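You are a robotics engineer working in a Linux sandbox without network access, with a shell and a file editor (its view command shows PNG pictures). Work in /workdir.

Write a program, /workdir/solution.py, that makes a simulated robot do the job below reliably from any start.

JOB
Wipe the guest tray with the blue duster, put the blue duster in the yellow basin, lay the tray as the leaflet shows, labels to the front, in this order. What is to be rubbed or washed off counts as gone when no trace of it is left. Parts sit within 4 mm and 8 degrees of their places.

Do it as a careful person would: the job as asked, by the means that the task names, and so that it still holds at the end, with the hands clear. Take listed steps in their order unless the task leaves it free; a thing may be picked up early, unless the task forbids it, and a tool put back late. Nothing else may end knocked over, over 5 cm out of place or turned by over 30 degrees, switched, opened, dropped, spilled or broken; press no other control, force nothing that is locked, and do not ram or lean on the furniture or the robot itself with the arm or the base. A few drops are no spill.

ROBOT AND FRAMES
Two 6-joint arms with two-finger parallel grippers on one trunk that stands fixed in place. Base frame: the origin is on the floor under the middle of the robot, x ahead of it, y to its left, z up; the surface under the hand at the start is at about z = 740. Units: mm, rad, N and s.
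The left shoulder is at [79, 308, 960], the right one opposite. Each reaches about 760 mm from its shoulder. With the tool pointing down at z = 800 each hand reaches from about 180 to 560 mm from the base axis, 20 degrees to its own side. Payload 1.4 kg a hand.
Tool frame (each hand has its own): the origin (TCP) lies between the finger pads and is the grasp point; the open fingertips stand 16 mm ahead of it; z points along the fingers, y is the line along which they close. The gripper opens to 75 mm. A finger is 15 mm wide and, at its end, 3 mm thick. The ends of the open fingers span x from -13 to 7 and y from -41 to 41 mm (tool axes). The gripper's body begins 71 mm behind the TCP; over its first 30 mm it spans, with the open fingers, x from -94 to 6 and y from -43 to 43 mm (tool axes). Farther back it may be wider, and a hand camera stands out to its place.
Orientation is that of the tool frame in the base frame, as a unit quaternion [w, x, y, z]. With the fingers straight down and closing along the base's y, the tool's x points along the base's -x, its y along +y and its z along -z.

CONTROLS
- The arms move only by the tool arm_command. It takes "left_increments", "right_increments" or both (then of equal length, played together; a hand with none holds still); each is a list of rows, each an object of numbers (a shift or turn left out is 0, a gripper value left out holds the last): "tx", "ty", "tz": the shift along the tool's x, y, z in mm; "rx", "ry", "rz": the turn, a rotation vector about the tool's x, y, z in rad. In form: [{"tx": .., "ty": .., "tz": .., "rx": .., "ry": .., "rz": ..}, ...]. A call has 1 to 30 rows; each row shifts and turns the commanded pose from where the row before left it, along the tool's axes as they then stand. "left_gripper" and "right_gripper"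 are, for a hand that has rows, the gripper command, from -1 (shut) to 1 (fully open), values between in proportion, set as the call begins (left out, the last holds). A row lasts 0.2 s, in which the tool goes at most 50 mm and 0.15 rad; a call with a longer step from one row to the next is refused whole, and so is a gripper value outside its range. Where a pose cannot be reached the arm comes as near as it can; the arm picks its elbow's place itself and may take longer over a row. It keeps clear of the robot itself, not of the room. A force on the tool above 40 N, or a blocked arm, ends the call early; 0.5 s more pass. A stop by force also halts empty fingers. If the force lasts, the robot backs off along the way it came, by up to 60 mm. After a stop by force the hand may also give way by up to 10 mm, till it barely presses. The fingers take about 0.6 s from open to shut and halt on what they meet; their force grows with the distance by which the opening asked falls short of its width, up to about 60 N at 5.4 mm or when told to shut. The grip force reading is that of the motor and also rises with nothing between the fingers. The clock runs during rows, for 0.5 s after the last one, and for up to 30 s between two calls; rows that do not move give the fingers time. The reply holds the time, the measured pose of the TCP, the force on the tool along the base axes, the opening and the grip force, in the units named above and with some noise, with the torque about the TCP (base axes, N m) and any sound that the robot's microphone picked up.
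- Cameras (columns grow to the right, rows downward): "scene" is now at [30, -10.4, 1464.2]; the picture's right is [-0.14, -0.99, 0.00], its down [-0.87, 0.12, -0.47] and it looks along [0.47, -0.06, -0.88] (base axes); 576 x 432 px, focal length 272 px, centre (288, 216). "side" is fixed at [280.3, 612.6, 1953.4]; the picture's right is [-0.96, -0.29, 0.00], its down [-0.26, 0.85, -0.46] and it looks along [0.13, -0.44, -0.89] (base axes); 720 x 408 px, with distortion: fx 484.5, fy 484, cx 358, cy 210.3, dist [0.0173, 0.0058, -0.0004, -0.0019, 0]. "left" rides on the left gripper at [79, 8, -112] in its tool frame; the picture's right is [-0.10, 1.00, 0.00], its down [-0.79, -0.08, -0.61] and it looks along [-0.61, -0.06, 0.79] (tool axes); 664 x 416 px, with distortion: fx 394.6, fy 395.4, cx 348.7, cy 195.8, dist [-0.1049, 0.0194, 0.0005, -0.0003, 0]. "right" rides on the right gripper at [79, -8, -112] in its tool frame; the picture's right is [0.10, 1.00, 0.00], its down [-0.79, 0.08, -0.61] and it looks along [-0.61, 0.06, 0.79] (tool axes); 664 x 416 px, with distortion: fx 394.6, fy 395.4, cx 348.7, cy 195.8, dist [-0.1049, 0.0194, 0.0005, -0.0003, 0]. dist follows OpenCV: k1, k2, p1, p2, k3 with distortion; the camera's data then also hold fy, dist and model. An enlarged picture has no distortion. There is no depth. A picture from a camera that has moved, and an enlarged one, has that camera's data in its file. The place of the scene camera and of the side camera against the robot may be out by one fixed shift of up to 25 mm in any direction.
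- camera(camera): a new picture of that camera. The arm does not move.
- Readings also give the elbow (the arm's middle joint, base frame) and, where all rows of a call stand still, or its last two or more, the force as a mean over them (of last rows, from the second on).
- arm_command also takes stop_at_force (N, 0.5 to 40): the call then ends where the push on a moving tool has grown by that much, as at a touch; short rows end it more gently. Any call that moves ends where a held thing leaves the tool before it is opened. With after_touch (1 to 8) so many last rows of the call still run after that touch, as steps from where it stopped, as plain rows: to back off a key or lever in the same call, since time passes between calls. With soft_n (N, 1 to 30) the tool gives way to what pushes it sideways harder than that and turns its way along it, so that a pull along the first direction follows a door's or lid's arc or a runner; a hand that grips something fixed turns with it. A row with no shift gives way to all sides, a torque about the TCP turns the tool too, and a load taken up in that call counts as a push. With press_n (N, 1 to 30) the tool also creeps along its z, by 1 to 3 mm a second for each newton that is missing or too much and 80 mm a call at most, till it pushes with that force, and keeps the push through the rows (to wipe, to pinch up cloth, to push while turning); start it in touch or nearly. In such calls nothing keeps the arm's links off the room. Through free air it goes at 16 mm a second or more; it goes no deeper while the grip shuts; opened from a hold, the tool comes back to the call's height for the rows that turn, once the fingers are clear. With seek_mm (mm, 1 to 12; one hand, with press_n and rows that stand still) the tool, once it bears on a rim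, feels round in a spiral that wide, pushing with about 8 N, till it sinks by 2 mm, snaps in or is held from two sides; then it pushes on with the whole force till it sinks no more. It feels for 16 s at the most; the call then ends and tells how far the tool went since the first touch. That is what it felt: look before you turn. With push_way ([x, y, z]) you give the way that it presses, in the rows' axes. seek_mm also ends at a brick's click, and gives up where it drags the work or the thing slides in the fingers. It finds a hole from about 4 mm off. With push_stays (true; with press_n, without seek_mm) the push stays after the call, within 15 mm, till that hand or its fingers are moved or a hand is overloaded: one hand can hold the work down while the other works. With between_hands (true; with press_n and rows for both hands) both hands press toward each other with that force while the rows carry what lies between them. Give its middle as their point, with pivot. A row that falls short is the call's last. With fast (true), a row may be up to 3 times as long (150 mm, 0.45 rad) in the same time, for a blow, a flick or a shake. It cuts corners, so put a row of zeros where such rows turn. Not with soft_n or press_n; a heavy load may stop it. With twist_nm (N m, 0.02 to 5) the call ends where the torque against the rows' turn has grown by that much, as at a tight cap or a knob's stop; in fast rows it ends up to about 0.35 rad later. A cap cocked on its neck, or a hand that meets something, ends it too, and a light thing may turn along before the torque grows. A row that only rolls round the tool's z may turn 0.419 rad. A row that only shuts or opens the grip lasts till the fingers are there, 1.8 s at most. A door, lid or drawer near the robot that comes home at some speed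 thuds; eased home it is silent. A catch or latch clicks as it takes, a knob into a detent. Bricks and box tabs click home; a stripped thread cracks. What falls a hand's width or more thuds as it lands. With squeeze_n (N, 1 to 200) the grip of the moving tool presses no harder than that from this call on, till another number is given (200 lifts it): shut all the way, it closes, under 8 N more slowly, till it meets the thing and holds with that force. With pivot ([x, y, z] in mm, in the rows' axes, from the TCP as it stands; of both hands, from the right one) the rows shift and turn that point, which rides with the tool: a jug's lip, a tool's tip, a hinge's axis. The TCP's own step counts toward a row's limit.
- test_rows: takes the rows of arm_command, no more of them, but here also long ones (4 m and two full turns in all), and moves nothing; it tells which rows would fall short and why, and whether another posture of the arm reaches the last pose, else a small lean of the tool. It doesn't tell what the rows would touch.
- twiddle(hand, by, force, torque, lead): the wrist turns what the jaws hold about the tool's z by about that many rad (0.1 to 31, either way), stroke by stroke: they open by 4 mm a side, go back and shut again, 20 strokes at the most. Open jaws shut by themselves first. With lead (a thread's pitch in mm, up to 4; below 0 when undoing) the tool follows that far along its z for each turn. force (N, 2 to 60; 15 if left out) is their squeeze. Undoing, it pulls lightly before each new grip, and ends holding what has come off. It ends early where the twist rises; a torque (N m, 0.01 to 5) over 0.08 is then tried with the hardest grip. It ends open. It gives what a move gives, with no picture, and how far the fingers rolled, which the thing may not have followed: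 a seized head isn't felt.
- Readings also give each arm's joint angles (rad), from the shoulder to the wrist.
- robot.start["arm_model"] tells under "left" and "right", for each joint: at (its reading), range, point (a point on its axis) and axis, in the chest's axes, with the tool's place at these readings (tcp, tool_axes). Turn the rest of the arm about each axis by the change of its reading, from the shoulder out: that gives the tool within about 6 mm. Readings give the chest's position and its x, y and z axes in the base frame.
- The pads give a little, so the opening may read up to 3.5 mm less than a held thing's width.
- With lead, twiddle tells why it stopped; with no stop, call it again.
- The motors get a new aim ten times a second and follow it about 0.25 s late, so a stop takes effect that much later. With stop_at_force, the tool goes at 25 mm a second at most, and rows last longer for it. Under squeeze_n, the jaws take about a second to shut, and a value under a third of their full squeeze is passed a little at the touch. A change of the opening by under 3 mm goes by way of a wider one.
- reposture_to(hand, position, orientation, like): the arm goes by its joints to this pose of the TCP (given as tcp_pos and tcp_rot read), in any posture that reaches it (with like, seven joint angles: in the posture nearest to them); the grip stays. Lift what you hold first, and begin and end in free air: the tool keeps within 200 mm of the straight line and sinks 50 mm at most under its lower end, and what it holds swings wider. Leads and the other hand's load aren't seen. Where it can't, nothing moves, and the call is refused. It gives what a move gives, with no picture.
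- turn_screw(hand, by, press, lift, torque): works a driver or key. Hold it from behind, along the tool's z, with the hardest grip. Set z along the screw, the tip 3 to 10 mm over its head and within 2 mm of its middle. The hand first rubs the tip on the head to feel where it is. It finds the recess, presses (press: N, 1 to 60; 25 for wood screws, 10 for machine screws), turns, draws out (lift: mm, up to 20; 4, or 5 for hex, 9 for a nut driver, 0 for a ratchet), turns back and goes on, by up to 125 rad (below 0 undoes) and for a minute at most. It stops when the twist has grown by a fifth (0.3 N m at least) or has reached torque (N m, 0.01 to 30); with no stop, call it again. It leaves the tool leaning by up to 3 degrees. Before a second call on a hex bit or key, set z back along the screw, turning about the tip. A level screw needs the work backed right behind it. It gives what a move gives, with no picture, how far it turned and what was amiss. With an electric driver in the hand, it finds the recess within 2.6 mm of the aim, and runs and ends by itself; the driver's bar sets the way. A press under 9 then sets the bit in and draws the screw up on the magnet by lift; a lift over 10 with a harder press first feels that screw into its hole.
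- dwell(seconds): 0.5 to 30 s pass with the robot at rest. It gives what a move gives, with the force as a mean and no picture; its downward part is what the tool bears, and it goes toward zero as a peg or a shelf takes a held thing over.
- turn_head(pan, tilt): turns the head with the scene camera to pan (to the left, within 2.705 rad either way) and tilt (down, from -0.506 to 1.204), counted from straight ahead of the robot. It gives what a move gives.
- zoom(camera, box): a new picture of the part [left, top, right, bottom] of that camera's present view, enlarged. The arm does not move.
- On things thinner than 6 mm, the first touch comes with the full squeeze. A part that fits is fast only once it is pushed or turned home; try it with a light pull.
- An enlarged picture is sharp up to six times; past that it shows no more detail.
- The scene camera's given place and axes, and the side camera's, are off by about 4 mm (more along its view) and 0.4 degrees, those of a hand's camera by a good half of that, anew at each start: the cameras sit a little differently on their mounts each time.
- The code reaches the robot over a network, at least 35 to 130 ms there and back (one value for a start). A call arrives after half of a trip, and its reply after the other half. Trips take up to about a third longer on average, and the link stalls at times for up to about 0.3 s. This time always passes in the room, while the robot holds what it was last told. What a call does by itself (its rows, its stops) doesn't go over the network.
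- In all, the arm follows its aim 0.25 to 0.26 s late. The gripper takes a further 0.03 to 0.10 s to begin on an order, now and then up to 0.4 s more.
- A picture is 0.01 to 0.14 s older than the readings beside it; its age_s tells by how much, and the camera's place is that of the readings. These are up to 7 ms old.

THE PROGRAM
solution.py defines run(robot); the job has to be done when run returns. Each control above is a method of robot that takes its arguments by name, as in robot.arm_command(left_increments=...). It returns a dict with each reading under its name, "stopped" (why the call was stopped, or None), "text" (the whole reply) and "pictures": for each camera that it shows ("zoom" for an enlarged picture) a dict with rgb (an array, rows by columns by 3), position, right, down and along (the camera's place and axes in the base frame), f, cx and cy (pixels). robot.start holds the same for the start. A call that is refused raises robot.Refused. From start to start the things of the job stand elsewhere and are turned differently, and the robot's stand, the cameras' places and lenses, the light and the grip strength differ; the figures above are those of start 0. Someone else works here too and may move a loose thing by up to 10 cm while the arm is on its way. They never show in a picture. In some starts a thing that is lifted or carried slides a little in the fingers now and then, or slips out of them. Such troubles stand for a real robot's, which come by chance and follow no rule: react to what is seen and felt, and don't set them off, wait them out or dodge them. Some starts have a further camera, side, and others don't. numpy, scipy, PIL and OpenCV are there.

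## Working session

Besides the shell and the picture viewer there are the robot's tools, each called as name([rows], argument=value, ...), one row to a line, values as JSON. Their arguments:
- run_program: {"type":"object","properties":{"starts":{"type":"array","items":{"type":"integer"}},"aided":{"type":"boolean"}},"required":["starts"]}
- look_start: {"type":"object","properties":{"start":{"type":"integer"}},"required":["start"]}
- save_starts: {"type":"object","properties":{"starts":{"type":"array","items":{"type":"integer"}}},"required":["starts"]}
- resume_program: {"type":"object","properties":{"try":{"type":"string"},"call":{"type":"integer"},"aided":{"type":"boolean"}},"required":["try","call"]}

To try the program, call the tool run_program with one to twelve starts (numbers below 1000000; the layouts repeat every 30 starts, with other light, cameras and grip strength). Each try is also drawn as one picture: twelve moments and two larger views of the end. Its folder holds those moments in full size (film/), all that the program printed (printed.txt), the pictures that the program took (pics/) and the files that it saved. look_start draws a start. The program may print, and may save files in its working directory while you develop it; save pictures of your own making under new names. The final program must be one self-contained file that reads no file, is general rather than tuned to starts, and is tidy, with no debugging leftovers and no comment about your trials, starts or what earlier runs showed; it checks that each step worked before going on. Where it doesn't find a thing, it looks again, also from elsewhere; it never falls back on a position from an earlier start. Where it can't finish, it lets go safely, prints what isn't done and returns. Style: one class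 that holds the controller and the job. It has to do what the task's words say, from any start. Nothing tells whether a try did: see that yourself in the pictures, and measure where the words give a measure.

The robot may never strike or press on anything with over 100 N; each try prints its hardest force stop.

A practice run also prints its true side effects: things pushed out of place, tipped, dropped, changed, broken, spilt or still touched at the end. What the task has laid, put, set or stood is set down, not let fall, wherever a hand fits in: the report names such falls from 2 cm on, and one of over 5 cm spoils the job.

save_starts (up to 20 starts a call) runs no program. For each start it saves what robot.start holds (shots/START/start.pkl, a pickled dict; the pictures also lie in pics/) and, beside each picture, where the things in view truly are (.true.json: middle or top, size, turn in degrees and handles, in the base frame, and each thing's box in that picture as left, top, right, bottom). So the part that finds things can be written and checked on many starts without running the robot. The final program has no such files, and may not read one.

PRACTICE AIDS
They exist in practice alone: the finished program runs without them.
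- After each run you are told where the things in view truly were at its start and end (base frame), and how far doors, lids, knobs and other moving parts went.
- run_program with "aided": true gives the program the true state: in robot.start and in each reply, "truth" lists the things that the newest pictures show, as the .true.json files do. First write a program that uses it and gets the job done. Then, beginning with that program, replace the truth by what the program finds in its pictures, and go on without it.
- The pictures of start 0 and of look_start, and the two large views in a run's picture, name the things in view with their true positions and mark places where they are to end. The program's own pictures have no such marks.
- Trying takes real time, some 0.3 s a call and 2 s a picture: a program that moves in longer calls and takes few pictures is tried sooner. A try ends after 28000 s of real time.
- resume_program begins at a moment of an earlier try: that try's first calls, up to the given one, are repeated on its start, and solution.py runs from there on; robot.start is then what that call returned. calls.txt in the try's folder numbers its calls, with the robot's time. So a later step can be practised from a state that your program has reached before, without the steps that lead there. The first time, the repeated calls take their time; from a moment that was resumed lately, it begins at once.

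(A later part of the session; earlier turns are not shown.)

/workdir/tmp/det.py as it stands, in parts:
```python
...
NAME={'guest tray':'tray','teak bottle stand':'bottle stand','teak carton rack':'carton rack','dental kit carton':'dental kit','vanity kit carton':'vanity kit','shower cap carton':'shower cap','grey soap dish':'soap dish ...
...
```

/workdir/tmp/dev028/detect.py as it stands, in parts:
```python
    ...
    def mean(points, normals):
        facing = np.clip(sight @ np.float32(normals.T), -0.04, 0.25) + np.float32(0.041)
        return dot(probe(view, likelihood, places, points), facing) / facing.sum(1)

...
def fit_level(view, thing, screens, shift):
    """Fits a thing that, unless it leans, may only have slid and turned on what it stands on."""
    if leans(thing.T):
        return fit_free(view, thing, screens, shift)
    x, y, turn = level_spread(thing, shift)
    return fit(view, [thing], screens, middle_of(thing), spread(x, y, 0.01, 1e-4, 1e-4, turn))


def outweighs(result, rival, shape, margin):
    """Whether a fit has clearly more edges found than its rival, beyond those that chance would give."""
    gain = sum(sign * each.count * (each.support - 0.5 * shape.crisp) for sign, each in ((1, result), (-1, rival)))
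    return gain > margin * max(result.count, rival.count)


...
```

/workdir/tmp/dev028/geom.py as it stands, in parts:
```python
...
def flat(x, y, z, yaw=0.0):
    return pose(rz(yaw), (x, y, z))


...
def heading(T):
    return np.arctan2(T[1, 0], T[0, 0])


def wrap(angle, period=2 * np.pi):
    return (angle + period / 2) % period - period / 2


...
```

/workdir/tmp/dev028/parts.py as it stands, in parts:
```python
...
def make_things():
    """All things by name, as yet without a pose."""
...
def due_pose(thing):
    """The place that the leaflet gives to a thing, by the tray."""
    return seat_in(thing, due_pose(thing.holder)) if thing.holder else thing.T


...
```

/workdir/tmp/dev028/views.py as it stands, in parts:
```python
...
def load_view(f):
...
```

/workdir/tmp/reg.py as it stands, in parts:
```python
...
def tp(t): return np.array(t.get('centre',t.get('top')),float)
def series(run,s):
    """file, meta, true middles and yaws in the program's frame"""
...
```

```bash
cd /workdir && cat tmp/reg.py; cat > tmp/bias.py <<'E'
from reg import *
W=make_things(); E=make_things(); D={}
for d in sorted(glob.glob('/workdir/runs/02[458]_start*')):
    F=sorted(glob.glob(d+'/v*scene.pkl'))
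    if not F or not os.path.exists(d+'/end.pkl'): continue
    m=pickle.load(open(F[-1],'rb')); tr={NAME[k]:v for k,v in m['truth'].items() if k in NAME}; end=pickle.load(open(d+'/end.pkl','rb'))
    for n,(T,l) in end.items(): E[n].T=T
    y=np.radians(tr['tray']['yaw']); y=heading(E['tray'].T)+wrap(y-heading(E['tray'].T),np.pi); W['tray'].T=flat(*tp(tr['tray'])[:2],740,y)
    for n,t in tr.items():
        ks=[k for k in W if W[k].holder and (k==n or n in('coaster','glass') and k.endswith(n))]
        if not ks: continue
        e,k=min((np.linalg.norm(due_pose(W[k])[:2,3]-tp(t)[:2]),k) for k in ks)
        if e>8 or E[k].T is None: continue
        true=(tp(t)[:2]-due_pose(W[k])[:2,3])@W['tray'].T[:2,:2]; est=(E[k].T-due_pose(E[k]))[:2,3]@E['tray'].T[:2,:2]
        D.setdefault(k,[]).append(np.r_[true,est])
for k in W:
    if k in D:
        a=np.array(D[k]); print(f'{k:14s} n{len(a)} true mean',a[:,:2].mean(0).round(1),'sd',a[:,:2].std(0).round(1),'max',np.sort(np.hypot(*a[:,:2].T))[-3:].round(1),'| est mean',a[:,2:].mean(0).round(1),'max',np.sort(np.hypot(*a[:,2:].T))[-3:].round(1),'| true-est',(a[:,:2]-a[:,2:]).mean(0).round(1),'sd',(a[:,:2]-a[:,2:]).std(0).round(1))
print(m['truth']['guest tray'],m['truth']['teak carton rack'])
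E
./py ../tmp/bias.py
```

```text
from views import *
from det import NAME
def tp(t): return np.array(t.get('centre',t.get('top')),float)
def series(run,s):
    """file, meta, true middles and yaws in the program's frame"""
    F=sorted(glob.glob(f'/workdir/runs/{run}_start{s}/v*.pkl')); M=[pickle.load(open(f,'rb')) for f in F]; W=make_things(); X=None
    for f,m in zip(F,M):
        tr={NAME[k]:v for k,v in m.get('truth',{}).items() if k in NAME}
        if X is None:
            if m['things']['tray'] is None or 'tray' not in tr or m['things']['soap'] is None and m['things']['shampoo'] is None: continue
            P=[(apply(m['things'][n],W[n].shape.middle)[:2],tp(t)[:2]) for n,t in tr.items() if n in W and m['things'][n] is not None and n!='basin']
            A,B=(np.array([p[k] for p in P])@[1,1j] for k in (0,1)); ok=np.abs(A-B-np.median((A-B).real)-1j*np.median((A-B).imag))<10; A,B=A[ok],B[ok]
            z=((A-A.mean())*np.conj(B-B.mean())).sum(); z/=abs(z); E=m['things']['tray'][:2,3]@[1,1j]; c=E-z*(tp(tr['tray'])[:2]@[1,1j]); c=(c+A.mean()-z*B.mean())/2
            X=flat(c.real,c.imag,0,np.angle(z))
        true={}
        for n,t in tr.items():
            p=apply(X,tp(t)); names=[k for k in W if k==n or n in('coaster','glass') and k.endswith(n)]
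            pos=lambda k:m['tool']@m['grip'] if m.get('held')==k else m['things'][k]
            names=[k for k in names if pos(k) is not None]
            if names and n!='basin':
                k=min(names,key=lambda k:np.linalg.norm(apply(pos(k),W[k].shape.middle)-p))
                true[k]=Record(p=p,yaw=np.radians(t['yaw'])+heading(X),tilt=t.get('tilt',0),err=apply(pos(k),W[k].shape.middle)-p)
        yield f[:-3]+'jpg',m,true
STARTS=[0,1,5,6,7,13,14,15,16,17]
if __name__=='__main__':
    import collections
    D=collections.defaultdict(lambda:([],[])); H=[]
    for s in STARTS:
        for f,m,true in series('020',s):
            for n,c in m.get('clarity',{}).items():
                if n in true:
                    e=np.linalg.norm(true[n].err); k=n.split()[-1]+('*' if f.endswith(n.replace(' ','_')+'.jpg') else '')
                    if e<3: D[k][0].append(c)
                    elif e>7: D[k][1].append(c)
            if m.get('held') in true: H.append((s,os.path.basename(f)[:-4],true[m['held']].err))
    for k,(a,b) in sorted(D.items()): print(k.ljust(13),len(a),np.percentile(a,[1,5,20,50]) if a else '',' wrong',len(b),np.percentile(b,[50,80,95]) if b else '')
    E=np.array([h[2] for h in H]); print(len(E),np.percentile(np.linalg.norm(E[:,:2],axis=1),[50,80,95]),np.percentile(E[:,2],[5,20,50,80,95]))
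    for h in H:
        if 4<np.linalg.norm(h[2])<60: print(h[0],h[1],h[2].round(),end='; ')
carton rack    n36 true mean [-0.4  0. ] sd [1.4 0.8] max [2.7 2.8 3.2] | est mean [-0.3  0.4] max [2.1 2.4 2.8] | true-est [-0.1 -0.4] sd [0.9 0.6]
bottle stand   n35 true mean [-0.3 -0.2] sd [0.8 0.7] max [2.1 2.2 2.2] | est mean [-0.3 -0.1] max [1.8 1.8 1.9] | true-est [ 0.  -0.2] sd [0.4 0.6]
soap dish      n36 true mean [-0.5 -0.1] sd [1.  1.3] max [2.8 3.3 5. ] | est mean [-0.8  0. ] max [3.2 3.6 3.7] | true-est [ 0.4 -0.1] sd [1.  1.2]
back coaster   n26 true mean [-0.4 -0.3] sd [0.9 0.9] max [1.8 1.9 2. ] | est mean [-0.1 -0.1] max [1.6 1.9 2.3] | true-est [-0.3 -0.2] sd [0.5 0.6]
front coaster  n10 true mean [0.1 0. ] sd [1.1 1.2] max [1.8 2.1 2.4] | est mean [-0.1 -0.1] max [1.6 1.7 1.9] | true-est [0.1 0.1] sd [0.8 0.8]
vanity kit     n36 true mean [-0.5  0.1] sd [1.3 0.8] max [2.7 2.7 3.6] | est mean [-0.5  0.7] max [2.5 2.7 3.1] | true-est [ 0.1 -0.6] sd [0.8 0.6]
shower cap     n36 true mean [-0.5 -0.1] sd [1.5 0.9] max [3.5 3.7 4. ] | est mean [-0.7  0.4] max [2.7 2.7 3. ] | true-est [ 0.2 -0.5] sd [0.7 0.6]
dental kit     n36 true mean [-0.5  0.2] sd [1.4 0.9] max [2.8 2.8 3.2] | est mean [-0.5  0.8] max [2.6 2.6 2.9] | true-est [-0.  -0.6] sd [1.1 0.8]
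conditioner    n34 true mean [-0.1  0.2] sd [0.8 0.8] max [1.8 1.9 2.5] | est mean [-0.1  0.5] max [2.4 2.4 2.6] | true-est [-0.1 -0.4] sd [0.9 0.7]
shower gel     n35 true mean [-0.5  0. ] sd [1.  0.8] max [2.2 2.4 3. ] | est mean [-0.9  0.3] max [2.6 2.6 2.7] | true-est [ 0.4 -0.2] sd [0.7 0.5]
shampoo        n35 true mean [-0.1  0.1] sd [0.9 0.9] max [2.4 2.4 3. ] | est mean [-0.3  0.6] max [2.5 2.6 2.9] | true-est [ 0.2 -0.4] sd [0.9 0.9]
body lotion    n35 true mean [-0.4 -0.2] sd [0.9 0.9] max [2.2 2.4 2.4] | est mean [-0.8  0.2] max [2.4 2.6 2.6] | true-est [ 0.4 -0.4] sd [0.7 0.6]
soap           n36 true mean [0.2 0.1] sd [0.8 1.1] max [2.1 3.2 3.2] | est mean [-0.1  0.2] max [2.5 2.7 2.9] | true-est [ 0.3 -0. ] sd [0.7 0.6]
back glass     n20 true mean [-0.3  0.1] sd [1.1 0.9] max [1.8 1.9 2.8] | est mean [-0.   0.3] max [2.5 3.2 4.6] | true-est [-0.3 -0.2] sd [0.5 1.1]
front glass    n16 true mean [0. 0.] sd [0.9 1. ] max [1.8 1.8 2.1] | est mean [0.4 0.4] max [1.8 2.3 2.8] | true-est [-0.3 -0.4] sd [0.9 0.6]
{'name': 'guest tray', 'centre': [406.0, 154.0, 750.0], 'size': [354.0, 258.0, 20.0], 'yaw': -90.0, 'tilt': 0, 'foot_top_z': [740.0, 760.0]} {'name': 'teak carton rack', 'centre': [492.0, 213.0, 759.0], 'size': [192.0, 40.0, 30.0], 'yaw': -90.0, 'tilt': 0, 'foot_top_z': [744.0, 774.0]}
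```

```bash
cd /workdir && cat > tmp/dishe.py <<'E'
from reg import *
name=sys.argv[1].replace('_',' '); A=[]
for s in sys.argv[2:]:
    out=[]; last=None
    for f,m,true in series('028',s):
        T=m['things'][name]; Ty=m['things']['tray']
        if name in true and 'tray' in true and T is not None and m.get('held')!=name and T[2,3]>742:
            e=(true[name].err-true['tray'].err*0)[:2]
            if 'tray' in true: e=(true[name].err-true['tray'].err)[:2]
            e=e@Ty[:2,:2]; c=m.get('clarity',{}).get(name)
            if c is not None: A.append(np.r_[e,c])
            if np.linalg.norm(e)>2.2 and (last is None or np.linalg.norm(e-last)>0.5): out.append(f"{os.path.basename(f)[1:-4][:14]}{e.round(1)}{'' if c is None else round(c,2)}")
            last=e
    print(s,*out)
A=np.array(A); print(len(A),A.mean(0).round(2),A.std(0).round(2))
E
./py ../tmp/dishe.py soap_dish $(seq 100 111); ./py ../tmp/dishe.py carton_rack $(seq 100 111)
```

```text
100
101
102 158_right_back[-0.1  3.3]1.07 176_right_fron[3.2 2.8]1.09 181_left_showe[3.3 4.1]0.76 186_right_soap[3.3 0.5]1.18
103
104
105
106
107
108
109 058_left_vanit[1.5 4.1]1.22 180_left_bottl[-0.9  2. ]1.19 181_left_soap_[-1.3  3. ]0.83 184_left_soap_[3.9 3.2]0.86 185_left_soap[2.8 3.2]0.66
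110
111 188_left_denta[4.2 1.4]1.36 189_left_soap_[4.9 2.9]0.97 190_right_soap[4.5 2.2]0.78 192_right_soap[3.4 2.2]
789 [ 0.14 -0.03  1.06] [0.79 0.88 0.16]
100 083_left_showe[ 3.8 -0.1] 094_left_denta[-2.9 -1.1]1.39 095_left_denta[-3.9 -0.9]1.38
101
102
103
104 080_left_showe[ 2.9 -0.8]1.28 081_left_showe[-3.1 -0.3]1.24 082_left_showe[-4.1 -0.6]1.15 083_left_showe[-2.1 -0.8]1.22
105
106
107
108
109 074_left_showe[-4.7  1.4] 078_left_showe[-0.5 -2.3] 103_left_denta[-3.3  0. ]1.3
110
111
994 [0.   0.23 1.21] [0.74 0.62 0.12]
```

```bash
cd /workdir && cat dev/vision.py dev/track.py
```

```text
# ---------------------------------------------------------------- pictures

def make_view(picture, T):
    """A picture with its camera's pose; its blinds are the parts of the robot that hide things in it."""
    rgb = picture["rgb"].astype(np.float32)
    return Record(rgb=rgb, smooth=cv2.GaussianBlur(rgb, (0, 0), 0.7), T=T, f=picture["f"], blinds=[PLATE],
                  centre=np.array([picture["cx"], picture["cy"]]) - 0.5)


def given_pose(picture):
    return squared(pose(np.c_[picture["right"], picture["down"], picture["along"]], picture["position"]))


def project(view, points):
    local = (points - view.T[:3, 3]) @ view.T[:3, :3]
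    depth = np.maximum(local[..., 2], 1.0)
    return view.centre + view.f * local[..., :2] / depth[..., None], depth


def on_level(view, pixels, z):
    """Where the rays through these pixels meet the level z."""
    pixels = np.asarray(pixels, float)
    rays = np.concatenate([(pixels - view.centre) / view.f, np.ones_like(pixels[..., :1])], -1)
    rays = rays @ view.T[:3, :3].T
    return view.T[:3, 3] + rays * ((z - view.T[2, 3]) / rays[..., 2:])


def in_frame(view, pixels, margin=2):
    size = np.array(view.rgb.shape[1::-1])
    return ((pixels > margin) & (pixels < size - 1 - margin)).all(-1)


def sample(image, pixels):
    """Interpolated image values at a two-dimensional array of pixel positions."""
    pixels = pixels.astype(np.float32)
    return np.concatenate([cv2.remap(image, pixels[k:k + 30000], None, cv2.INTER_LINEAR,
                                     borderMode=cv2.BORDER_REPLICATE)
                           for k in range(0, len(pixels), 30000)])


def hidden(eye, points, screen, T, margin):
    """Which points lie behind or in the convex screen (grown by the margin) that stands at T."""
    middle, rays = apply(T, screen.middle) - eye, points - eye
    near = middle @ middle - (rays @ middle) ** 2 / dot(rays, rays) < (screen.radius + 2 * abs(margin)) ** 2
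    if near.any():
        start = screen.planes[:, :3] @ apply(inv(T), eye) + screen.planes[:, 3] - margin
        rate = rays[near] @ T[:3, :3] @ screen.planes[:, :3].T
        cross = -start / np.where(np.abs(rate) < 1e-9, 1e-9, rate)
        enter = np.where(rate < 0, cross, 0).max(1)
        near[near] = enter < np.minimum(np.where(rate >= 0, cross, 1).min(1), 1)
    return near


def contour(shape, T, eye):
    """Points and tangents of the edges that a shape at T shows to an eye."""
    eye = apply(inv(T), eye)
    edges = shape.edges
    points, tangents, first, second = (edges[:, k:k + 3] for k in (0, 3, 6, 9))
    sight = unit(eye - points)
    a, b = dot(first, sight) > 0, dot(second, sight) > 0
    middle = unit(first + second)
    across = unit(np.cross(tangents, sight))
    across *= np.sign(dot(across, middle))[:, None]
    points = points + edges[:, 12:13] * np.where((a & b)[:, None], middle, across)
    shown = (a & (edges[:, 13] == 0) | b) & ~(a & b & (edges[:, 12] > 1.6))
    points, tangents = [points[shown]], [tangents[shown]]
    z, radius, slope = shape.wall.T
    cosine = (radius + slope * (eye[2] - z)) / max(np.hypot(*eye[:2]), 1e-6)
    z, radius, slope, cosine = (v[np.abs(cosine) < 0.98] for v in (z, radius, slope, cosine))
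    for side in (-1, 1):
        angle = np.arctan2(eye[1], eye[0]) + side * np.arccos(cosine)
        c, s = np.cos(angle), np.sin(angle)
        points.append(np.c_[radius * c, radius * s, z])
        tangents.append(unit(np.c_[slope * c, slope * s, np.ones_like(z)]))
    points, tangents = np.vstack(points), np.vstack(tangents)
    for screen in shape.screens:
        shown = ~hidden(eye, points, screen, np.eye(4), -0.6)
        points, tangents = points[shown], tangents[shown]
    return apply(T, points), tangents @ T[:3, :3].T


def unobstructed(eye, points, owners, things):
    """Which points no thing hides; owners holds for each point the id of the thing it lies on."""
    shown = np.ones(len(points), bool)
    for thing in things:
        for screen in thing.shape.screens:
            shown &= (owners == id(thing)) | ~hidden(eye, points, screen, thing.T, thing.shape.halo)
    return shown


def visible_edges(view, things, screens):
    """The edges that the picture should show, each with the number of its thing."""
    eye = view.T[:3, 3]
    found = [contour(thing.shape, thing.T, eye) for thing in things]
    points, tangents = (np.vstack([f[k] for f in found]) for k in (0, 1))
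    numbers = np.repeat(np.arange(len(things)), [len(f[0]) for f in found])
    pixels, depth = project(view, points)
    along = project(view, points + tangents)[0] - pixels
    keep = in_frame(view, pixels) & (depth > 30) & (np.linalg.norm(along, axis=1) * depth > 0.2 * view.f)
    if keep.any():
        keep[keep] = unobstructed(eye, points[keep], np.array([id(thing) for thing in things])[numbers[keep]], screens)
    return Record(points=points[keep], pixels=pixels[keep], depth=depth[keep], numbers=numbers[keep],
                  normals=unit(along[keep])[:, ::-1] * [1, -1])


def edge_profiles(view, edges, reach):
    """How strongly the colour steps across each edge, at offsets from -reach to reach pixels."""
    offsets = np.arange(-reach - 1, reach + 2)[None, :, None]
    line = edges.pixels[:, None] + offsets * edges.normals[:, None]
    along = edges.normals[:, None, ::-1] * [1, -1]
    before, centre, after = (sample(view.smooth, line + k * along) for k in (-1.5, 0, 1.5))
    colour = (before + centre + after) / 3
    level = cv2.blur(colour.mean(-1), (5, 1))[:, 1:-1] + 20

    def size(step):
        grey = step.mean(-1, keepdims=True)
        return np.sqrt(grey[..., 0] ** 2 + 1.5 * ((step - grey) ** 2).sum(-1)) / level

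    across, lengthwise = size(colour[:, 2:] - colour[:, :-2]), size((after - before)[:, 1:-1])
    return np.maximum(across - 0.5 * lengthwise, 0) * in_frame(view, line[:, 1:-1], 1)


def edge_peaks(profiles):
    """Saturated strength of each local maximum of the profiles, and its refined offset."""
    before, here, after = profiles[:, :-2], profiles[:, 1:-1], profiles[:, 2:]
    peak = (here >= before) & (here > after)
    shift = 0.5 * (before - after) / np.minimum(before - 2 * here + after, -1e-6)
    offset = np.arange(here.shape[1]) - here.shape[1] // 2 + np.where(peak, shift, 0)
    rival = maximum_filter1d(here, 9, axis=1)
    return peak * here ** 2 / (here ** 2 + 0.05 ** 2) * np.sqrt(here / (rival + 1e-6)), offset


def edge_rates(view, edges, pivot):
    """Pixels that each edge moves across itself for a shift of, and a turn about, the pivot."""
    R = view.T[:3, :3]
    ray = (edges.pixels - view.centre) / view.f
    slope = np.c_[edges.normals, -dot(edges.normals, ray)] * (view.f / edges.depth)[:, None] @ R.T
    return np.c_[slope, np.cross(edges.points - pivot, slope)]


def reach_of(rates):
    """Pixels by which most edges move for a step as large as expected."""
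    return np.percentile(np.linalg.norm(rates, axis=1), 80) if len(rates) > 12 else 0.0


def search_step(strength, rates, rng):
    """The step, in units of its prior spread, that puts the most edges on colour steps."""
    size, middle = rates.shape[1], strength.shape[1] // 2
    if reach_of(rates) < 1.5:
        return np.zeros(size)
    rows = rng.permutation(len(rates))[:65 * size]
    strength, rates = strength[rows], rates[rows]
    extent = np.sqrt((rates ** 2).sum(1).mean())
    stiffness = rates.T @ rates / len(rates)
    steps = np.vstack([np.zeros(size), 1.2 * rng.standard_normal((40 * size ** 2, size))])
    for blur in np.geomspace(max(extent / 3, 1.5), 0.9, size + 1):
        blurred = strength.copy()
        for d in range(-int(3 * blur), int(3 * blur) + 1):
            blurred = np.maximum(blurred, np.roll(strength, d, 1) * np.exp(-0.5 * (d / blur) ** 2))
        blurred -= 0.7 * blurred.mean(1, keepdims=True)
        columns = np.clip(np.rint(steps @ rates.T).astype(int) + middle, 0, 2 * middle)
        scores = blurred[np.arange(len(rows)), columns].mean(1) - 0.024 * (steps ** 2).mean(1)
        best = steps[np.argsort(-scores)[:size ** 2]]
        jitter = np.linalg.cholesky(np.linalg.inv(stiffness / (0.4 * blur) ** 2 + 4 * np.eye(size)))
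        steps = np.vstack([best, np.repeat(best, 25, 0) + rng.standard_normal((25 * len(best), size)) @ jitter.T])
    return best[0]


def refine_step(strength, offset, rates, noise, width, gone, step):
    """Improves a step, which adds to one gone before, by the colour steps next to the edges."""
    rows = np.arange(len(rates))
    for _ in range(5):
        match = strength / (1 + ((offset - (rates @ step)[:, None]) / width) ** 2) ** 2
        column = match.argmax(1)
        weight = match[rows, column] / noise / 3
        certainty = rates.T @ (rates * weight[:, None]) + np.eye(len(step))
        step = np.linalg.solve(certainty, rates.T @ (weight * offset[rows, column]) - gone)
    return step, certainty


def level_spread(thing, shift):
    """The spread of sliding and turning for a thing whose ends may be off by a shift."""
    round_one = thing.shape.turns == ROUND and abs(thing.T[2, 2]) > 0.9
    return np.array([shift, shift, 1e-4 if round_one else shift / max(0.7 * thing.shape.radius, 40)])


def fit(view, things, screens, pivot, prior, loose=False):
    """Moves the things as one body until their edges lie on the picture's.

    The prior is the covariance of a shift of, and a turn about, the pivot. If they are loose, each
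    may also slide and turn by itself as far as its doubt allows. The result holds the common step
    and what the picture tells of it (information), the share of the edges that was found (support),
    and for each thing its own pose, doubt, support and count of edges.
    """
    rng = np.random.default_rng(0)
    root = np.linalg.cholesky(prior)
    moved = [Record(shape=thing.shape, T=thing.T) for thing in things]
    others = [s for s in screens if not any(s is thing for thing in things)]
    spreads = np.array([level_spread(thing, thing.doubt) for thing in things if loose]).reshape(-1, 3)
    gone = np.zeros(6 + spreads.size)
    result = Record(step=np.zeros(6), information=np.zeros((6, 6)), support=0.0, count=0, motion=np.eye(4),
                    each=[Record(T=thing.T, doubt=np.inf, support=0.0, count=0) for thing in things])
    for stage, scale, width in (("all", 1.0, 2.5), ("all", 0.25, 2.5), ("each", 1.0, 1.5), ("each", 0.0, 1.0)):
        edges = visible_edges(view, moved, moved + others)
        if len(edges.points) < 12:
            break
        rates = np.zeros((len(edges.points), len(gone)))
        rates[:, :6] = edge_rates(view, edges, pivot + result.step[:3]) @ root
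        groups = [(edges.numbers >= 0, slice(0, 6))] if stage == "all" else []
        for k in np.unique(edges.numbers) if loose and stage == "each" else ():
            groups.append((edges.numbers == k, slice(6 + 3 * k, 9 + 3 * k)))
            rates[groups[-1]] = edge_rates(view, edges, middle_of(moved[k]))[groups[-1][0]][:, [0, 1, 5]] * spreads[k]
        extent = scale * max((reach_of(rates[group]) for group in groups), default=0.0)
        strength, offset = edge_peaks(edge_profiles(view, edges, int(min(3 * extent, 120)) + 7))
        step = np.zeros(len(gone))
        for rows, columns in groups:
            step[columns] = scale * search_step(strength[rows], scale * rates[rows, columns], rng)
        noise = 0.5 ** 2 + (0.3 * view.f / edges.depth) ** 2
        step, certainty = refine_step(strength, offset, rates, noise, width, gone, step)
        gone += step
        found = (strength * np.exp(-(offset - (rates @ step)[:, None]) ** 2 / (4 * noise[:, None]))).max(1)
        left = np.linalg.inv(certainty)
        result.step, result.support, result.count = root @ gone[:6], found.mean(), len(found)
        result.information = np.linalg.inv(root @ left[:6, :6] @ root.T) - np.linalg.inv(prior)
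        result.motion = twist(result.step, pivot)
        for k, (thing, copy, own) in enumerate(zip(things, moved, result.each)):
            if loose:
                x, y, turn = gone[6 + 3 * k:9 + 3 * k] * spreads[k]
                own.T = twist(np.array([x, y, 0, 0, 0, turn]), middle_of(thing)) @ thing.T
                own.doubt = thing.doubt * np.sqrt(np.diag(left)[6 + 3 * k:8 + 3 * k].max())
            copy.T = result.motion @ own.T
            own.count = np.count_nonzero(edges.numbers == k)
            own.support = found[edges.numbers == k].sum() / max(own.count, 1)
    return result




# ---------------------------------------------------------------- where a hand truly is
# An arm's errors are learnt from its camera by a Kalman filter. They are: lasting offsets of the
# joints, offsets that fade as the arm moves on, the camera's seat, and the robot's stand.

LASTING, FADING, SEAT, STAND_ERROR = (slice(k, k + 6) for k in (0, 6, 12, 18))
FADING_SPREAD = np.array([2.0, 3.0, 3.0, 3.0, 3.0, 3.0]) / 1000
FIRST_ERRORS = np.r_[0, 0.004, [0] * 10, 0.8, 0, -1.1, 0, 0, 0, 3.5, 0, 3.3, 0, -0.0166, 0]
FIRST_DOUBT = spread(0.008, 0.007, 0.009, 0.033, 0.028, 0.035, *FADING_SPREAD, 2, 2, 3, *[0.004] * 3,
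                     9, 7, 2.5, 0.003, 0.005, 0.005)
TABLE_MIDDLE = np.array([400.0, 0.0, TABLE])


def make_arm(name, start):
    side, q = SIDES[name], read_joints(start, name)
    read = tool_pose(side, q)
    return Record(name=name, side=side, q=q, command=read, in_step=False, sag=SAG.copy(),
                  play=np.zeros(6), errors=FIRST_ERRORS.copy(), doubt=FIRST_DOUBT.copy(),
                  mount=inv(read) @ given_pose(start["pictures"][name]),
                  opening=FULL_OPENING, gap=FULL_OPENING, held=None, grip=None, parked=False, calibrated=False,
                  balked=[])


def note_joints(arm, q):
    keep = np.ones(24)
    keep[FADING] = np.exp(-np.linalg.norm(q - arm.q) / 1.5)
    arm.errors = arm.errors * keep
    arm.doubt = arm.doubt * np.outer(keep, keep) + FIRST_DOUBT * (1 - keep ** 2)
    arm.play = np.clip(arm.play - (q - arm.q), -BACKLASH, BACKLASH)
    arm.q = q


def slackened(arm):
    """Whether the fingers have closed further than on what they took."""
    return arm.held is not None and arm.gap < 0.8 * arm.width


def true_joints(arm, q=None):
    """The angles that the joints truly have at these readings, or at the present ones."""
    q = arm.q if q is None else q
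    return q + arm.errors[LASTING] + arm.errors[FADING] + arm.play + bending(q)


def true_tool(arm, q=None):
    return twist(arm.errors[STAND_ERROR], TABLE_MIDDLE) @ tool_pose(arm.side, true_joints(arm, q))


def readings_for(arm, T, least_elbow=None):
    """The joint readings at which the tool truly has this pose, or each of these."""
    angles = solve_joints(arm.side, inv(twist(arm.errors[STAND_ERROR], TABLE_MIDDLE)) @ T, least_elbow)
    q = 2 * angles - true_joints(arm, angles)
    return q + angles - true_joints(arm, q)


def camera_seat(arm):
    return twist(arm.errors[SEAT], arm.mount[:3, 3]) @ arm.mount


def carry_over(lever):
    """Turns a shift and turn about one point into those about a point that lies a lever away."""
    return np.block([[np.eye(3), np.cross(np.eye(3), lever).T], [np.zeros((3, 3)), np.eye(3)]])


def camera_rates(arm, pivot):
    """How the camera shifts and turns, about the pivot, with each of the arm's errors."""
    tool = true_tool(arm)
    joints = joint_rates(arm.side, true_joints(arm), pivot)
    seat = carry_over(pivot - apply(tool, arm.mount[:3, 3])) @ np.kron(np.eye(2), tool[:3, :3])
    return np.hstack([joints, joints, seat, carry_over(pivot - TABLE_MIDDLE)])


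def learn(arm, rates, prior, step, information):
    """Takes in a measurement that has moved its prior by a step and adds this information."""
    gain = arm.doubt @ rates.T @ np.linalg.inv(prior)
    arm.errors = arm.errors + gain @ step
    arm.doubt = arm.doubt - gain @ (prior - np.linalg.inv(np.linalg.inv(prior) + information)) @ gain.T


def locate_camera(arm, view, landmarks):
    """Fits the hand's picture to the things around, learns from it, and tells how well they agree.

    Where they do not, the fit is tried again with more doubt about what has been learnt.
    """
    view.T = true_tool(arm) @ camera_seat(arm)
    pivot = view.T[:3, 3] + 220 * view.T[:3, 2]
    rates, least, results = camera_rates(arm, pivot), 0.42, []
    for doubt in (arm.doubt, arm.doubt + 0.25 * FIRST_DOUBT):
        prior = rates @ doubt @ rates.T + spread(0.4, 0.4, 0.4, 0.002, 0.002, 0.002)
        result = fit(view, landmarks, view.screens, pivot, 2 * prior, loose=True)
        result.placed = result.support > least and result.count > 30
        if result.placed:
            arm.doubt = doubt
            learn(arm, rates, prior, -result.step, result.information)
            view.T = inv(result.motion) @ view.T
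            return result
        results.append(result)
        if result.count < 120:
            break
        least = max(result.support + 0.2, 0.55)
    return results[0]
```

```bash
cd /workdir && cat tmp/views.py 2>/dev/null || cat dev/views.py; cat > tmp/dish2.py <<'E'
from reg import *
name='soap dish'; R=[]
for s in sys.argv[1:]:
    for f,m,true in series('028',s):
        T=m['things'][name]; c=m.get('clarity',{}).get(name)
        if name in true and 'tray' in true and T is not None and c is not None and T[2,3]>742:
            e=(true[name].err-true['tray'].err)[:2]
            if np.linalg.norm(e)<2.2 and int(os.path.basename(f)[1:4])%4: continue
            v,W,m,st=load_view(f); t=W[name]
            scr=[x for x in W.values() if x.T is not None and x.name!=m.get('held')]+v.blinds+([Record(T=m['tool']@m['grip'],shape=W[m['held']].shape)] if m.get('held') else [])
            own=fit_level(v,t,scr,0.3); w=fit_level(v,t,scr,4.0); e2=e+(w.motion@T-T)[:2,3]; o=outweighs(w,own,t.shape,0.03)
            R.append((np.linalg.norm(e),np.linalg.norm(e2),o))
            if np.linalg.norm(e)>2.2 or np.linalg.norm(e2)>2.2: print(s,os.path.basename(f)[:-4],e.round(1),'n',own.count,'sup %.2f -> %.2f'%(own.support,w.support),e2.round(1),o)
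R=np.array(R); print(len(R),R.mean(0))
E
tmp/both.sh dish2.py $(seq 100 111)
```

```text
from load import *
import json,re
def load_view(f):
    m=pickle.load(open(f[:-3]+'pkl','rb')); c=m['centre']+0.5
    v=make_view(dict(rgb=cv2.imread(f)[:,:,::-1],f=m['f'],cx=c[0],cy=c[1]),m['T']); W=make_things()
    for n,T in m['things'].items(): W[n].T=T
    held=m.get('held'); st=[t for t in W.values() if t.T is not None and t.name!=held]
    if 'tool' in m:
        v.blinds.append(Record(T=m['tool'],shape=hand_shape(m['gap'])))
    v.screens=st+v.blinds
    if held:
        W[held].T=m['tool']@m['grip']; v.screens.append(Record(T=W[held].T,shape=W[held].shape))
    return v,W,m,st
def hand_views(d):
    """file, arm, given camera pose, lag"""
    J=[json.load(open(f)) for f in sorted(glob.glob(d+'/pics/*_zoom.json'),key=lambda f:int(os.path.basename(f).split('_')[0]))]
    J=[j for j in J if j['f']<600]; out=[]; lag={}; held=None
    for l in open(d+'/trace.txt'):
        m=re.match(r'  #\d+ [\d.]+ arm .*(left|right)_in?=.* lag \[([^]]*)\]',l)
        if m: lag[m.group(1)]=np.array(m.group(2).split(),float)
        m=re.match(r'  look (v\d+_(left|right)\S*) ',l)
        if m: out.append((f'{d}/{m.group(1)}.jpg',m.group(2),given_pose(J[len(out)]),lag.get(m.group(2),np.zeros(6))))
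    assert len(out)==len(J),(len(out),len(J))
    return out
86 [1.19 1.64 0.14]
100 v112_left_shower_gel [-1.2  0.4] n 139 sup 0.58 -> 0.61 [3.7 0.4] False
100 v144_left_body_lotion [-0.7 -0. ] n 103 sup 0.58 -> 0.63 [-3.7 -0.1] True
101 v128_left_back_glass [ 0.8 -1.2] n 79 sup 0.57 -> 0.62 [ 0.9 -4.2] True
102 v158_right_back_cover [3.3 0.3] n 53 sup 0.55 -> 0.54 [3.3 0.3] False
102 v159_right_back_cover [3.2 0.3] n 63 sup 0.57 -> 0.57 [3.3 0.3] False
102 v160_right_back_cover [3.1 0.2] n 51 sup 0.53 -> 0.53 [2.2 0.3] False
102 v161_right_back_cover [3.2 0.4] n 59 sup 0.54 -> 0.51 [2.9 0.4] False
102 v176_right_front_cover [ 2.9 -3. ] n 47 sup 0.63 -> 0.63 [ 3.2 -3.2] False
102 v178_right_front_cover [ 3.  -3.2] n 41 sup 0.64 -> 0.65 [ 3.2 -3.5] False
102 v179_right_front_cover [ 3.3 -3.3] n 61 sup 0.57 -> 0.55 [ 2.2 -3.2] False
102 v180_left_soap_dish [ 3.6 -2.9] n 149 sup 0.46 -> 0.51 [3.5 0.5] True
102 v181_left_shower_cap [ 4.3 -3. ] n 41 sup 0.39 -> 0.63 [0.8 1.9] True
102 v186_right_soap_dish [ 0.7 -3.3] n 148 sup 0.65 -> 0.65 [ 0.7 -3.3] False
102 v187_left_vanity_kit [ 1.  -3.2] n 128 sup 0.43 -> 0.60 [0.8 0.3] True
103 v076_left_shower_cap [-0.8  0.3] n 164 sup 0.50 -> 0.52 [-1.  -2.2] False
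103 v100_left_conditioner [-0.3  0.2] n 96 sup 0.40 -> 0.50 [ 4.5 -2.4] True
104 v108_left_conditioner [-0.1 -0.6] n 96 sup 0.44 -> 0.49 [ 4.7 -3.5] True
104 v132_left_body_lotion [ 0.5 -0.4] n 148 sup 0.57 -> 0.59 [ 0.4 -2.8] False
104 v136_left_dental_kit [ 0.3 -0.9] n 21 sup 0.68 -> 0.65 [ 2.1 -2.7] False
104 v144_left_dental_kit [-1.9 -0.2] n 121 sup 0.45 -> 0.46 [-5.2 -2.8] False
104 v172_right_back_cover [ 0.6 -1.5] n 96 sup 0.57 -> 0.64 [ 0.5 -4.7] True
104 v180_right_front_cover [-0.  -0.6] n 164 sup 0.46 -> 0.47 [ 3.1 -4.6] False
105 v084_right_shower_cap [0.4 0. ] n 95 sup 0.48 -> 0.53 [ 4.7 -0.2] True
105 v160_right_back_glass [ 0.7 -0.4] n 80 sup 0.43 -> 0.45 [ 7.1 -3.4] False
105 v168_right_front_glass [0.2 0.4] n 39 sup 0.51 -> 0.56 [3.3 0.7] True
105 v184_right_body_lotion [0.4 0.7] n 49 sup 0.44 -> 0.57 [-9.  -4.5] True
106 v112_left_shampoo [1.1 0.4] n 58 sup 0.42 -> 0.57 [-5.  -1.6] True
106 v164_right_front_cover [1.8 0.3] n 44 sup 0.48 -> 0.55 [ 2.5 -2.9] True
107 v080_left_shower_cap [0.2 0.6] n 165 sup 0.39 -> 0.45 [ 2.9 -2.5] True
107 v092_left_dental_kit [-0.   0.7] n 164 sup 0.37 -> 0.41 [4.2 0.4] True
107 v132_left_vanity_kit [0.2 1.2] n 127 sup 0.58 -> 0.58 [-2.9  1.5] False
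107 v152_left_back_glass [ 0.3 -0.4] n 41 sup 0.47 -> 0.51 [-1.6 -7.8] False
108 v096_left_shower_gel [0.9 0.1] n 113 sup 0.52 -> 0.58 [2.6 0.2] True
109 v040_left_soap_dish [ 2.1 -0.3] n 115 sup 0.70 -> 0.70 [ 2.3 -0.3] False
109 v058_left_vanity_kit [ 4.1 -1.5] n 62 sup 0.69 -> 0.70 [ 4.  -2.5] False
109 v060_left_vanity_kit [ 4.1 -1.8] n 132 sup 0.42 -> 0.55 [-1.3 -0. ] True
109 v061_left_vanity_kit [ 3.8 -2. ] n 83 sup 0.47 -> 0.61 [-1.6 -0.1] True
109 v062_left_vanity_kit [ 3.6 -1.9] n 86 sup 0.39 -> 0.55 [-1.6 -0.2] True
109 v063_left_vanity_kit [ 3.5 -1.6] n 82 sup 0.37 -> 0.55 [-1.8 -0.4] True
109 v064_left_vanity_kit [ 3.3 -2. ] n 112 sup 0.47 -> 0.55 [-1.9 -0.5] True
109 v072_left_shower_cap [ 0.1 -0.1] n 164 sup 0.43 -> 0.44 [ 3.2 -0.3] False
109 v080_left_shower_cap [-1.6  0.4] n 88 sup 0.46 -> 0.49 [-2.  2.] False
109 v144_left_soap [ 0.2 -0.8] n 54 sup 0.55 -> 0.61 [ 1.4 -2.6] True
109 v180_left_bottle_stand [2.  0.9] n 121 sup 0.66 -> 0.66 [2.  0.9] False
109 v181_left_soap_dish [3.  1.3] n 134 sup 0.46 -> 0.46 [3.  0.5] False
109 v182_left_shampoo [3.1 0.9] n 125 sup 0.50 -> 0.55 [-1.   0.9] True
109 v184_left_soap_dish [ 3.2 -3.8] n 133 sup 0.49 -> 0.48 [ 3.2 -3.9] False
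109 v185_left_soap [ 3.2 -2.8] n 126 sup 0.37 -> 0.49 [-0.3  0.5] True
109 v186_left_soap [ 3.2 -2.9] n 106 sup 0.40 -> 0.51 [-0.3 -1.1] True
109 v224_right_front_cover [0. 1.] n 117 sup 0.49 -> 0.55 [ 3.4 -1.9] False
110 v108_left_conditioner [1.4 0.3] n 33 sup 0.58 -> 0.72 [ 0.8 -2.8] True
111 v072_left_shower_cap [-0.7 -0.8] n 30 sup 0.49 -> 0.56 [ 3.2 -3.2] True
111 v168_right_front_glass [-0.4 -0.9] n 73 sup 0.71 -> 0.79 [-0.3 -3.9] False
111 v188_left_dental_kit [ 1.4 -4.2] n 26 sup 0.72 -> 0.72 [ 1.5 -4.2] False
111 v189_left_soap_dish [ 2.9 -4.9] n 151 sup 0.54 -> 0.57 [ 2.9 -0.2] False
111 v190_right_soap [ 2.3 -4.4] n 140 sup 0.44 -> 0.48 [-0.2 -0.9] True
111 v191_right_soap [ 2.2 -4.4] n 111 sup 0.43 -> 0.62 [ 0.6 -2.4] True
123 [1.3  1.66 0.19]
```

```bash
cd /workdir && cat tmp/crop.py; rm -f tmp/a.png; ./py ../tmp/crop.py 028 102:186:soap_dish 109:58:soap_dish 109:181:soap_dish 109:184:soap_dish 111:189:soap_dish 104:108:soap_dish 107:92:soap_dish 109:40:soap_dish; sed -n 1,108p dev/shapes.py
```

```text
# crop.py RUN start:NNN:name[:scale] ... : crops round a thing, raw beside overlay
from views import *
run=sys.argv[1]; tiles=[]
for a in sys.argv[2:]:
    s,n,name,*k=a.split(':'); f=glob.glob(f'/workdir/runs/{run}_start{s}/v{int(n):03d}_*.jpg')[0]
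    v,W,m,st=load_view(f); t=[t for t in W.values() if name.replace('_',' ') in t.name][0]
    px,dp=project(v,middle_of(t)); r=int((float(k[0]) if k else 1.4)*t.shape.radius*v.f/dp); S=300/(2*r)
    M=np.array([[S,0,150-S*px[0]],[0,S,150-S*px[1]]]); im=cv2.warpAffine(v.rgb,M,(300,300),flags=cv2.INTER_CUBIC).clip(0,255).astype(np.uint8); ov=im.copy()
    T=[x for x in W.values() if x.T is not None and x.shape is not DUSTER]; e=visible_edges(v,T,T+v.blinds)
    for p in e.pixels@M[:,:2].T+M[:,2]: cv2.circle(ov,tuple(np.rint(p).astype(int).tolist()),1,(255,0,0),-1)
    cv2.putText(im,a,(3,12),0,.4,(255,0,0)); tiles.append(np.hstack([im,ov]))
if len(tiles)%2: tiles.append(0*tiles[0])
cv2.imwrite('/workdir/tmp/a.png',np.vstack([np.hstack(tiles[k:k+2]) for k in range(0,len(tiles),2)])[:,:,::-1])
# ---------------------------------------------------------------- shapes
# A shape stands on z = 0 with its front towards -y. Its edges are rows of point, tangent, the two
# adjoining normals, rounding radius and whether the edge is that of a hollow. Screens hide what is
# behind them; solids are kept clear of.

def outline(length, width, corner, step=4.0):
    """Points and outward normals round a rectangle with rounded corners (or a circle)."""
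    points, normals = [], []
    half = np.array([length / 2 - corner, width / 2 - corner, 0])
    for k, signs in enumerate(([1, 1, 0], [-1, 1, 0], [-1, -1, 0], [1, -1, 0])):
        centre, after = half * signs, half * [-signs[1], signs[0], 0]
        count = int(np.ceil(corner * np.pi / 2 / step))
        for angle in (k + (np.arange(count) + 0.5) / max(count, 1)) * np.pi / 2:
            normals.append(rz(angle)[:, 0])
            points.append(centre + corner * normals[-1])
        count = int(np.linalg.norm(after - centre) / step)
        for share in (np.arange(count) + 0.5) / max(count, 1):
            normals.append(rz((k + 1) * np.pi / 2)[:, 0])
            points.append(centre + (after - centre) * share + corner * normals[-1])
    return np.array(points), np.array(normals)


def brim(length, width, corner, z, facing=1, rounding=0.0, inward=False, x=0.0, step=4.0):
    """The edge between a wall and a level face that looks up (1) or down (-1)."""
    points, normals = outline(length, width, corner, step)
    normals = -normals if inward else normals
    level = np.tile(UP * facing, (len(points), 1))
    points = points + [x, 0, z] - rounding * (normals + level)
    return np.c_[points, np.cross(UP, normals), normals, level, np.tile([rounding, inward], (len(points), 1))]


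def ring(diameter, z, **options):
    return brim(diameter, diameter, diameter / 2, z, **options)


def posts(length, width, low, high, rounding=0.0):
    """The four upright edges of a block."""
    return np.array([[sx * (length / 2 - rounding), sy * (width / 2 - rounding), z, *UP,
                      sx, 0, 0, 0, sy, 0, rounding, 0]
                     for sx in (-1, 1) for sy in (-1, 1) for z in np.arange(low + 2, high - 1, 4.0)])


def block(length, width, height, rounding=0.0):
    return [brim(length, width, rounding, height, 1, rounding),
            brim(length, width, rounding, 0, -1, rounding),
            posts(length, width, rounding, height - rounding, rounding)]


def lathe(profile):
    """Points on the wall of a turned body, whose outline depends on where it is seen from."""
    rows = []
    for (z0, r0), (z1, r1) in zip(profile, profile[1:]):
        count = int(np.hypot(z1 - z0, r1 - r0) / 4)
        for share in (np.arange(count) + 0.5) / max(count, 1):
            rows.append([z0 + (z1 - z0) * share, r0 + (r1 - r0) * share, (r1 - r0) / (z1 - z0)])
    return np.array(rows).reshape(-1, 3)


def convex(points):
    points = np.array(points, float)
    middle = points.mean(0)
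    return Record(points=points, planes=np.unique(ConvexHull(points).equations.round(5), axis=0),
                  middle=middle, radius=np.linalg.norm(points - middle, axis=1).max())


def box(x, y, z):
    return convex([[a, b, c] for a in x for b in y for c in z])


def slab(length, width, height):
    return box((-length / 2, length / 2), (-width / 2, width / 2), (0, height))


def turned(profile):
    angles = np.arange(20) * np.pi / 10
    return convex([[r * np.cos(a), r * np.sin(a), z] for z, r in profile for a in angles])


def solid(length, width, corner, low, high, wall=0.0, frame=np.eye(4)):
    """An upright prism with rounded corners; with a wall thickness, only its wall."""
    return Record(length=length, width=width, corner=corner, low=low, high=high, wall=wall, frame=frame)


def distance(points, body, T):
    """How far points lie outside a solid of a thing at T."""
    local = apply(inv(T @ body.frame), points)
    x = np.abs(local[..., 0]) - body.length / 2 + body.corner
    y = np.abs(local[..., 1]) - body.width / 2 + body.corner
    side = np.hypot(np.maximum(x, 0), np.maximum(y, 0)) + np.minimum(np.maximum(x, y), 0) - body.corner
    if body.wall:
        side = np.maximum(side, -side - body.wall)
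    level = np.maximum(local[..., 2] - body.high, body.low - local[..., 2])
    return np.hypot(np.maximum(side, 0), np.maximum(level, 0)) + np.minimum(np.maximum(side, level), 0)


def surface(body):
    """Rows of point and normal, spread over the outside of a solid."""
    height = body.high - body.low
    step = np.sqrt(body.length * body.width + (body.length + body.width) * height) / 7
    rim, normals = outline(body.length, body.width, body.corner, step)
    rows = [np.c_[rim + z * UP, normals]
            for z in np.linspace(body.low + 1, body.high - 1, int(height / step) + 2)]
    for share in (0.3, 0.65, 0.9):
        face = share * rim[::1 if share > 0.5 else 3]
        rows += [np.c_[face + z * UP, np.tile(facing * UP, (len(face), 1))]
                 for z, facing in ((body.low, -1), (body.high, 1))]
    rows = np.vstack(rows)
    return np.c_[apply(body.frame, rows[:, :3]), rows[:, 3:] @ body.frame[:3, :3].T]
```

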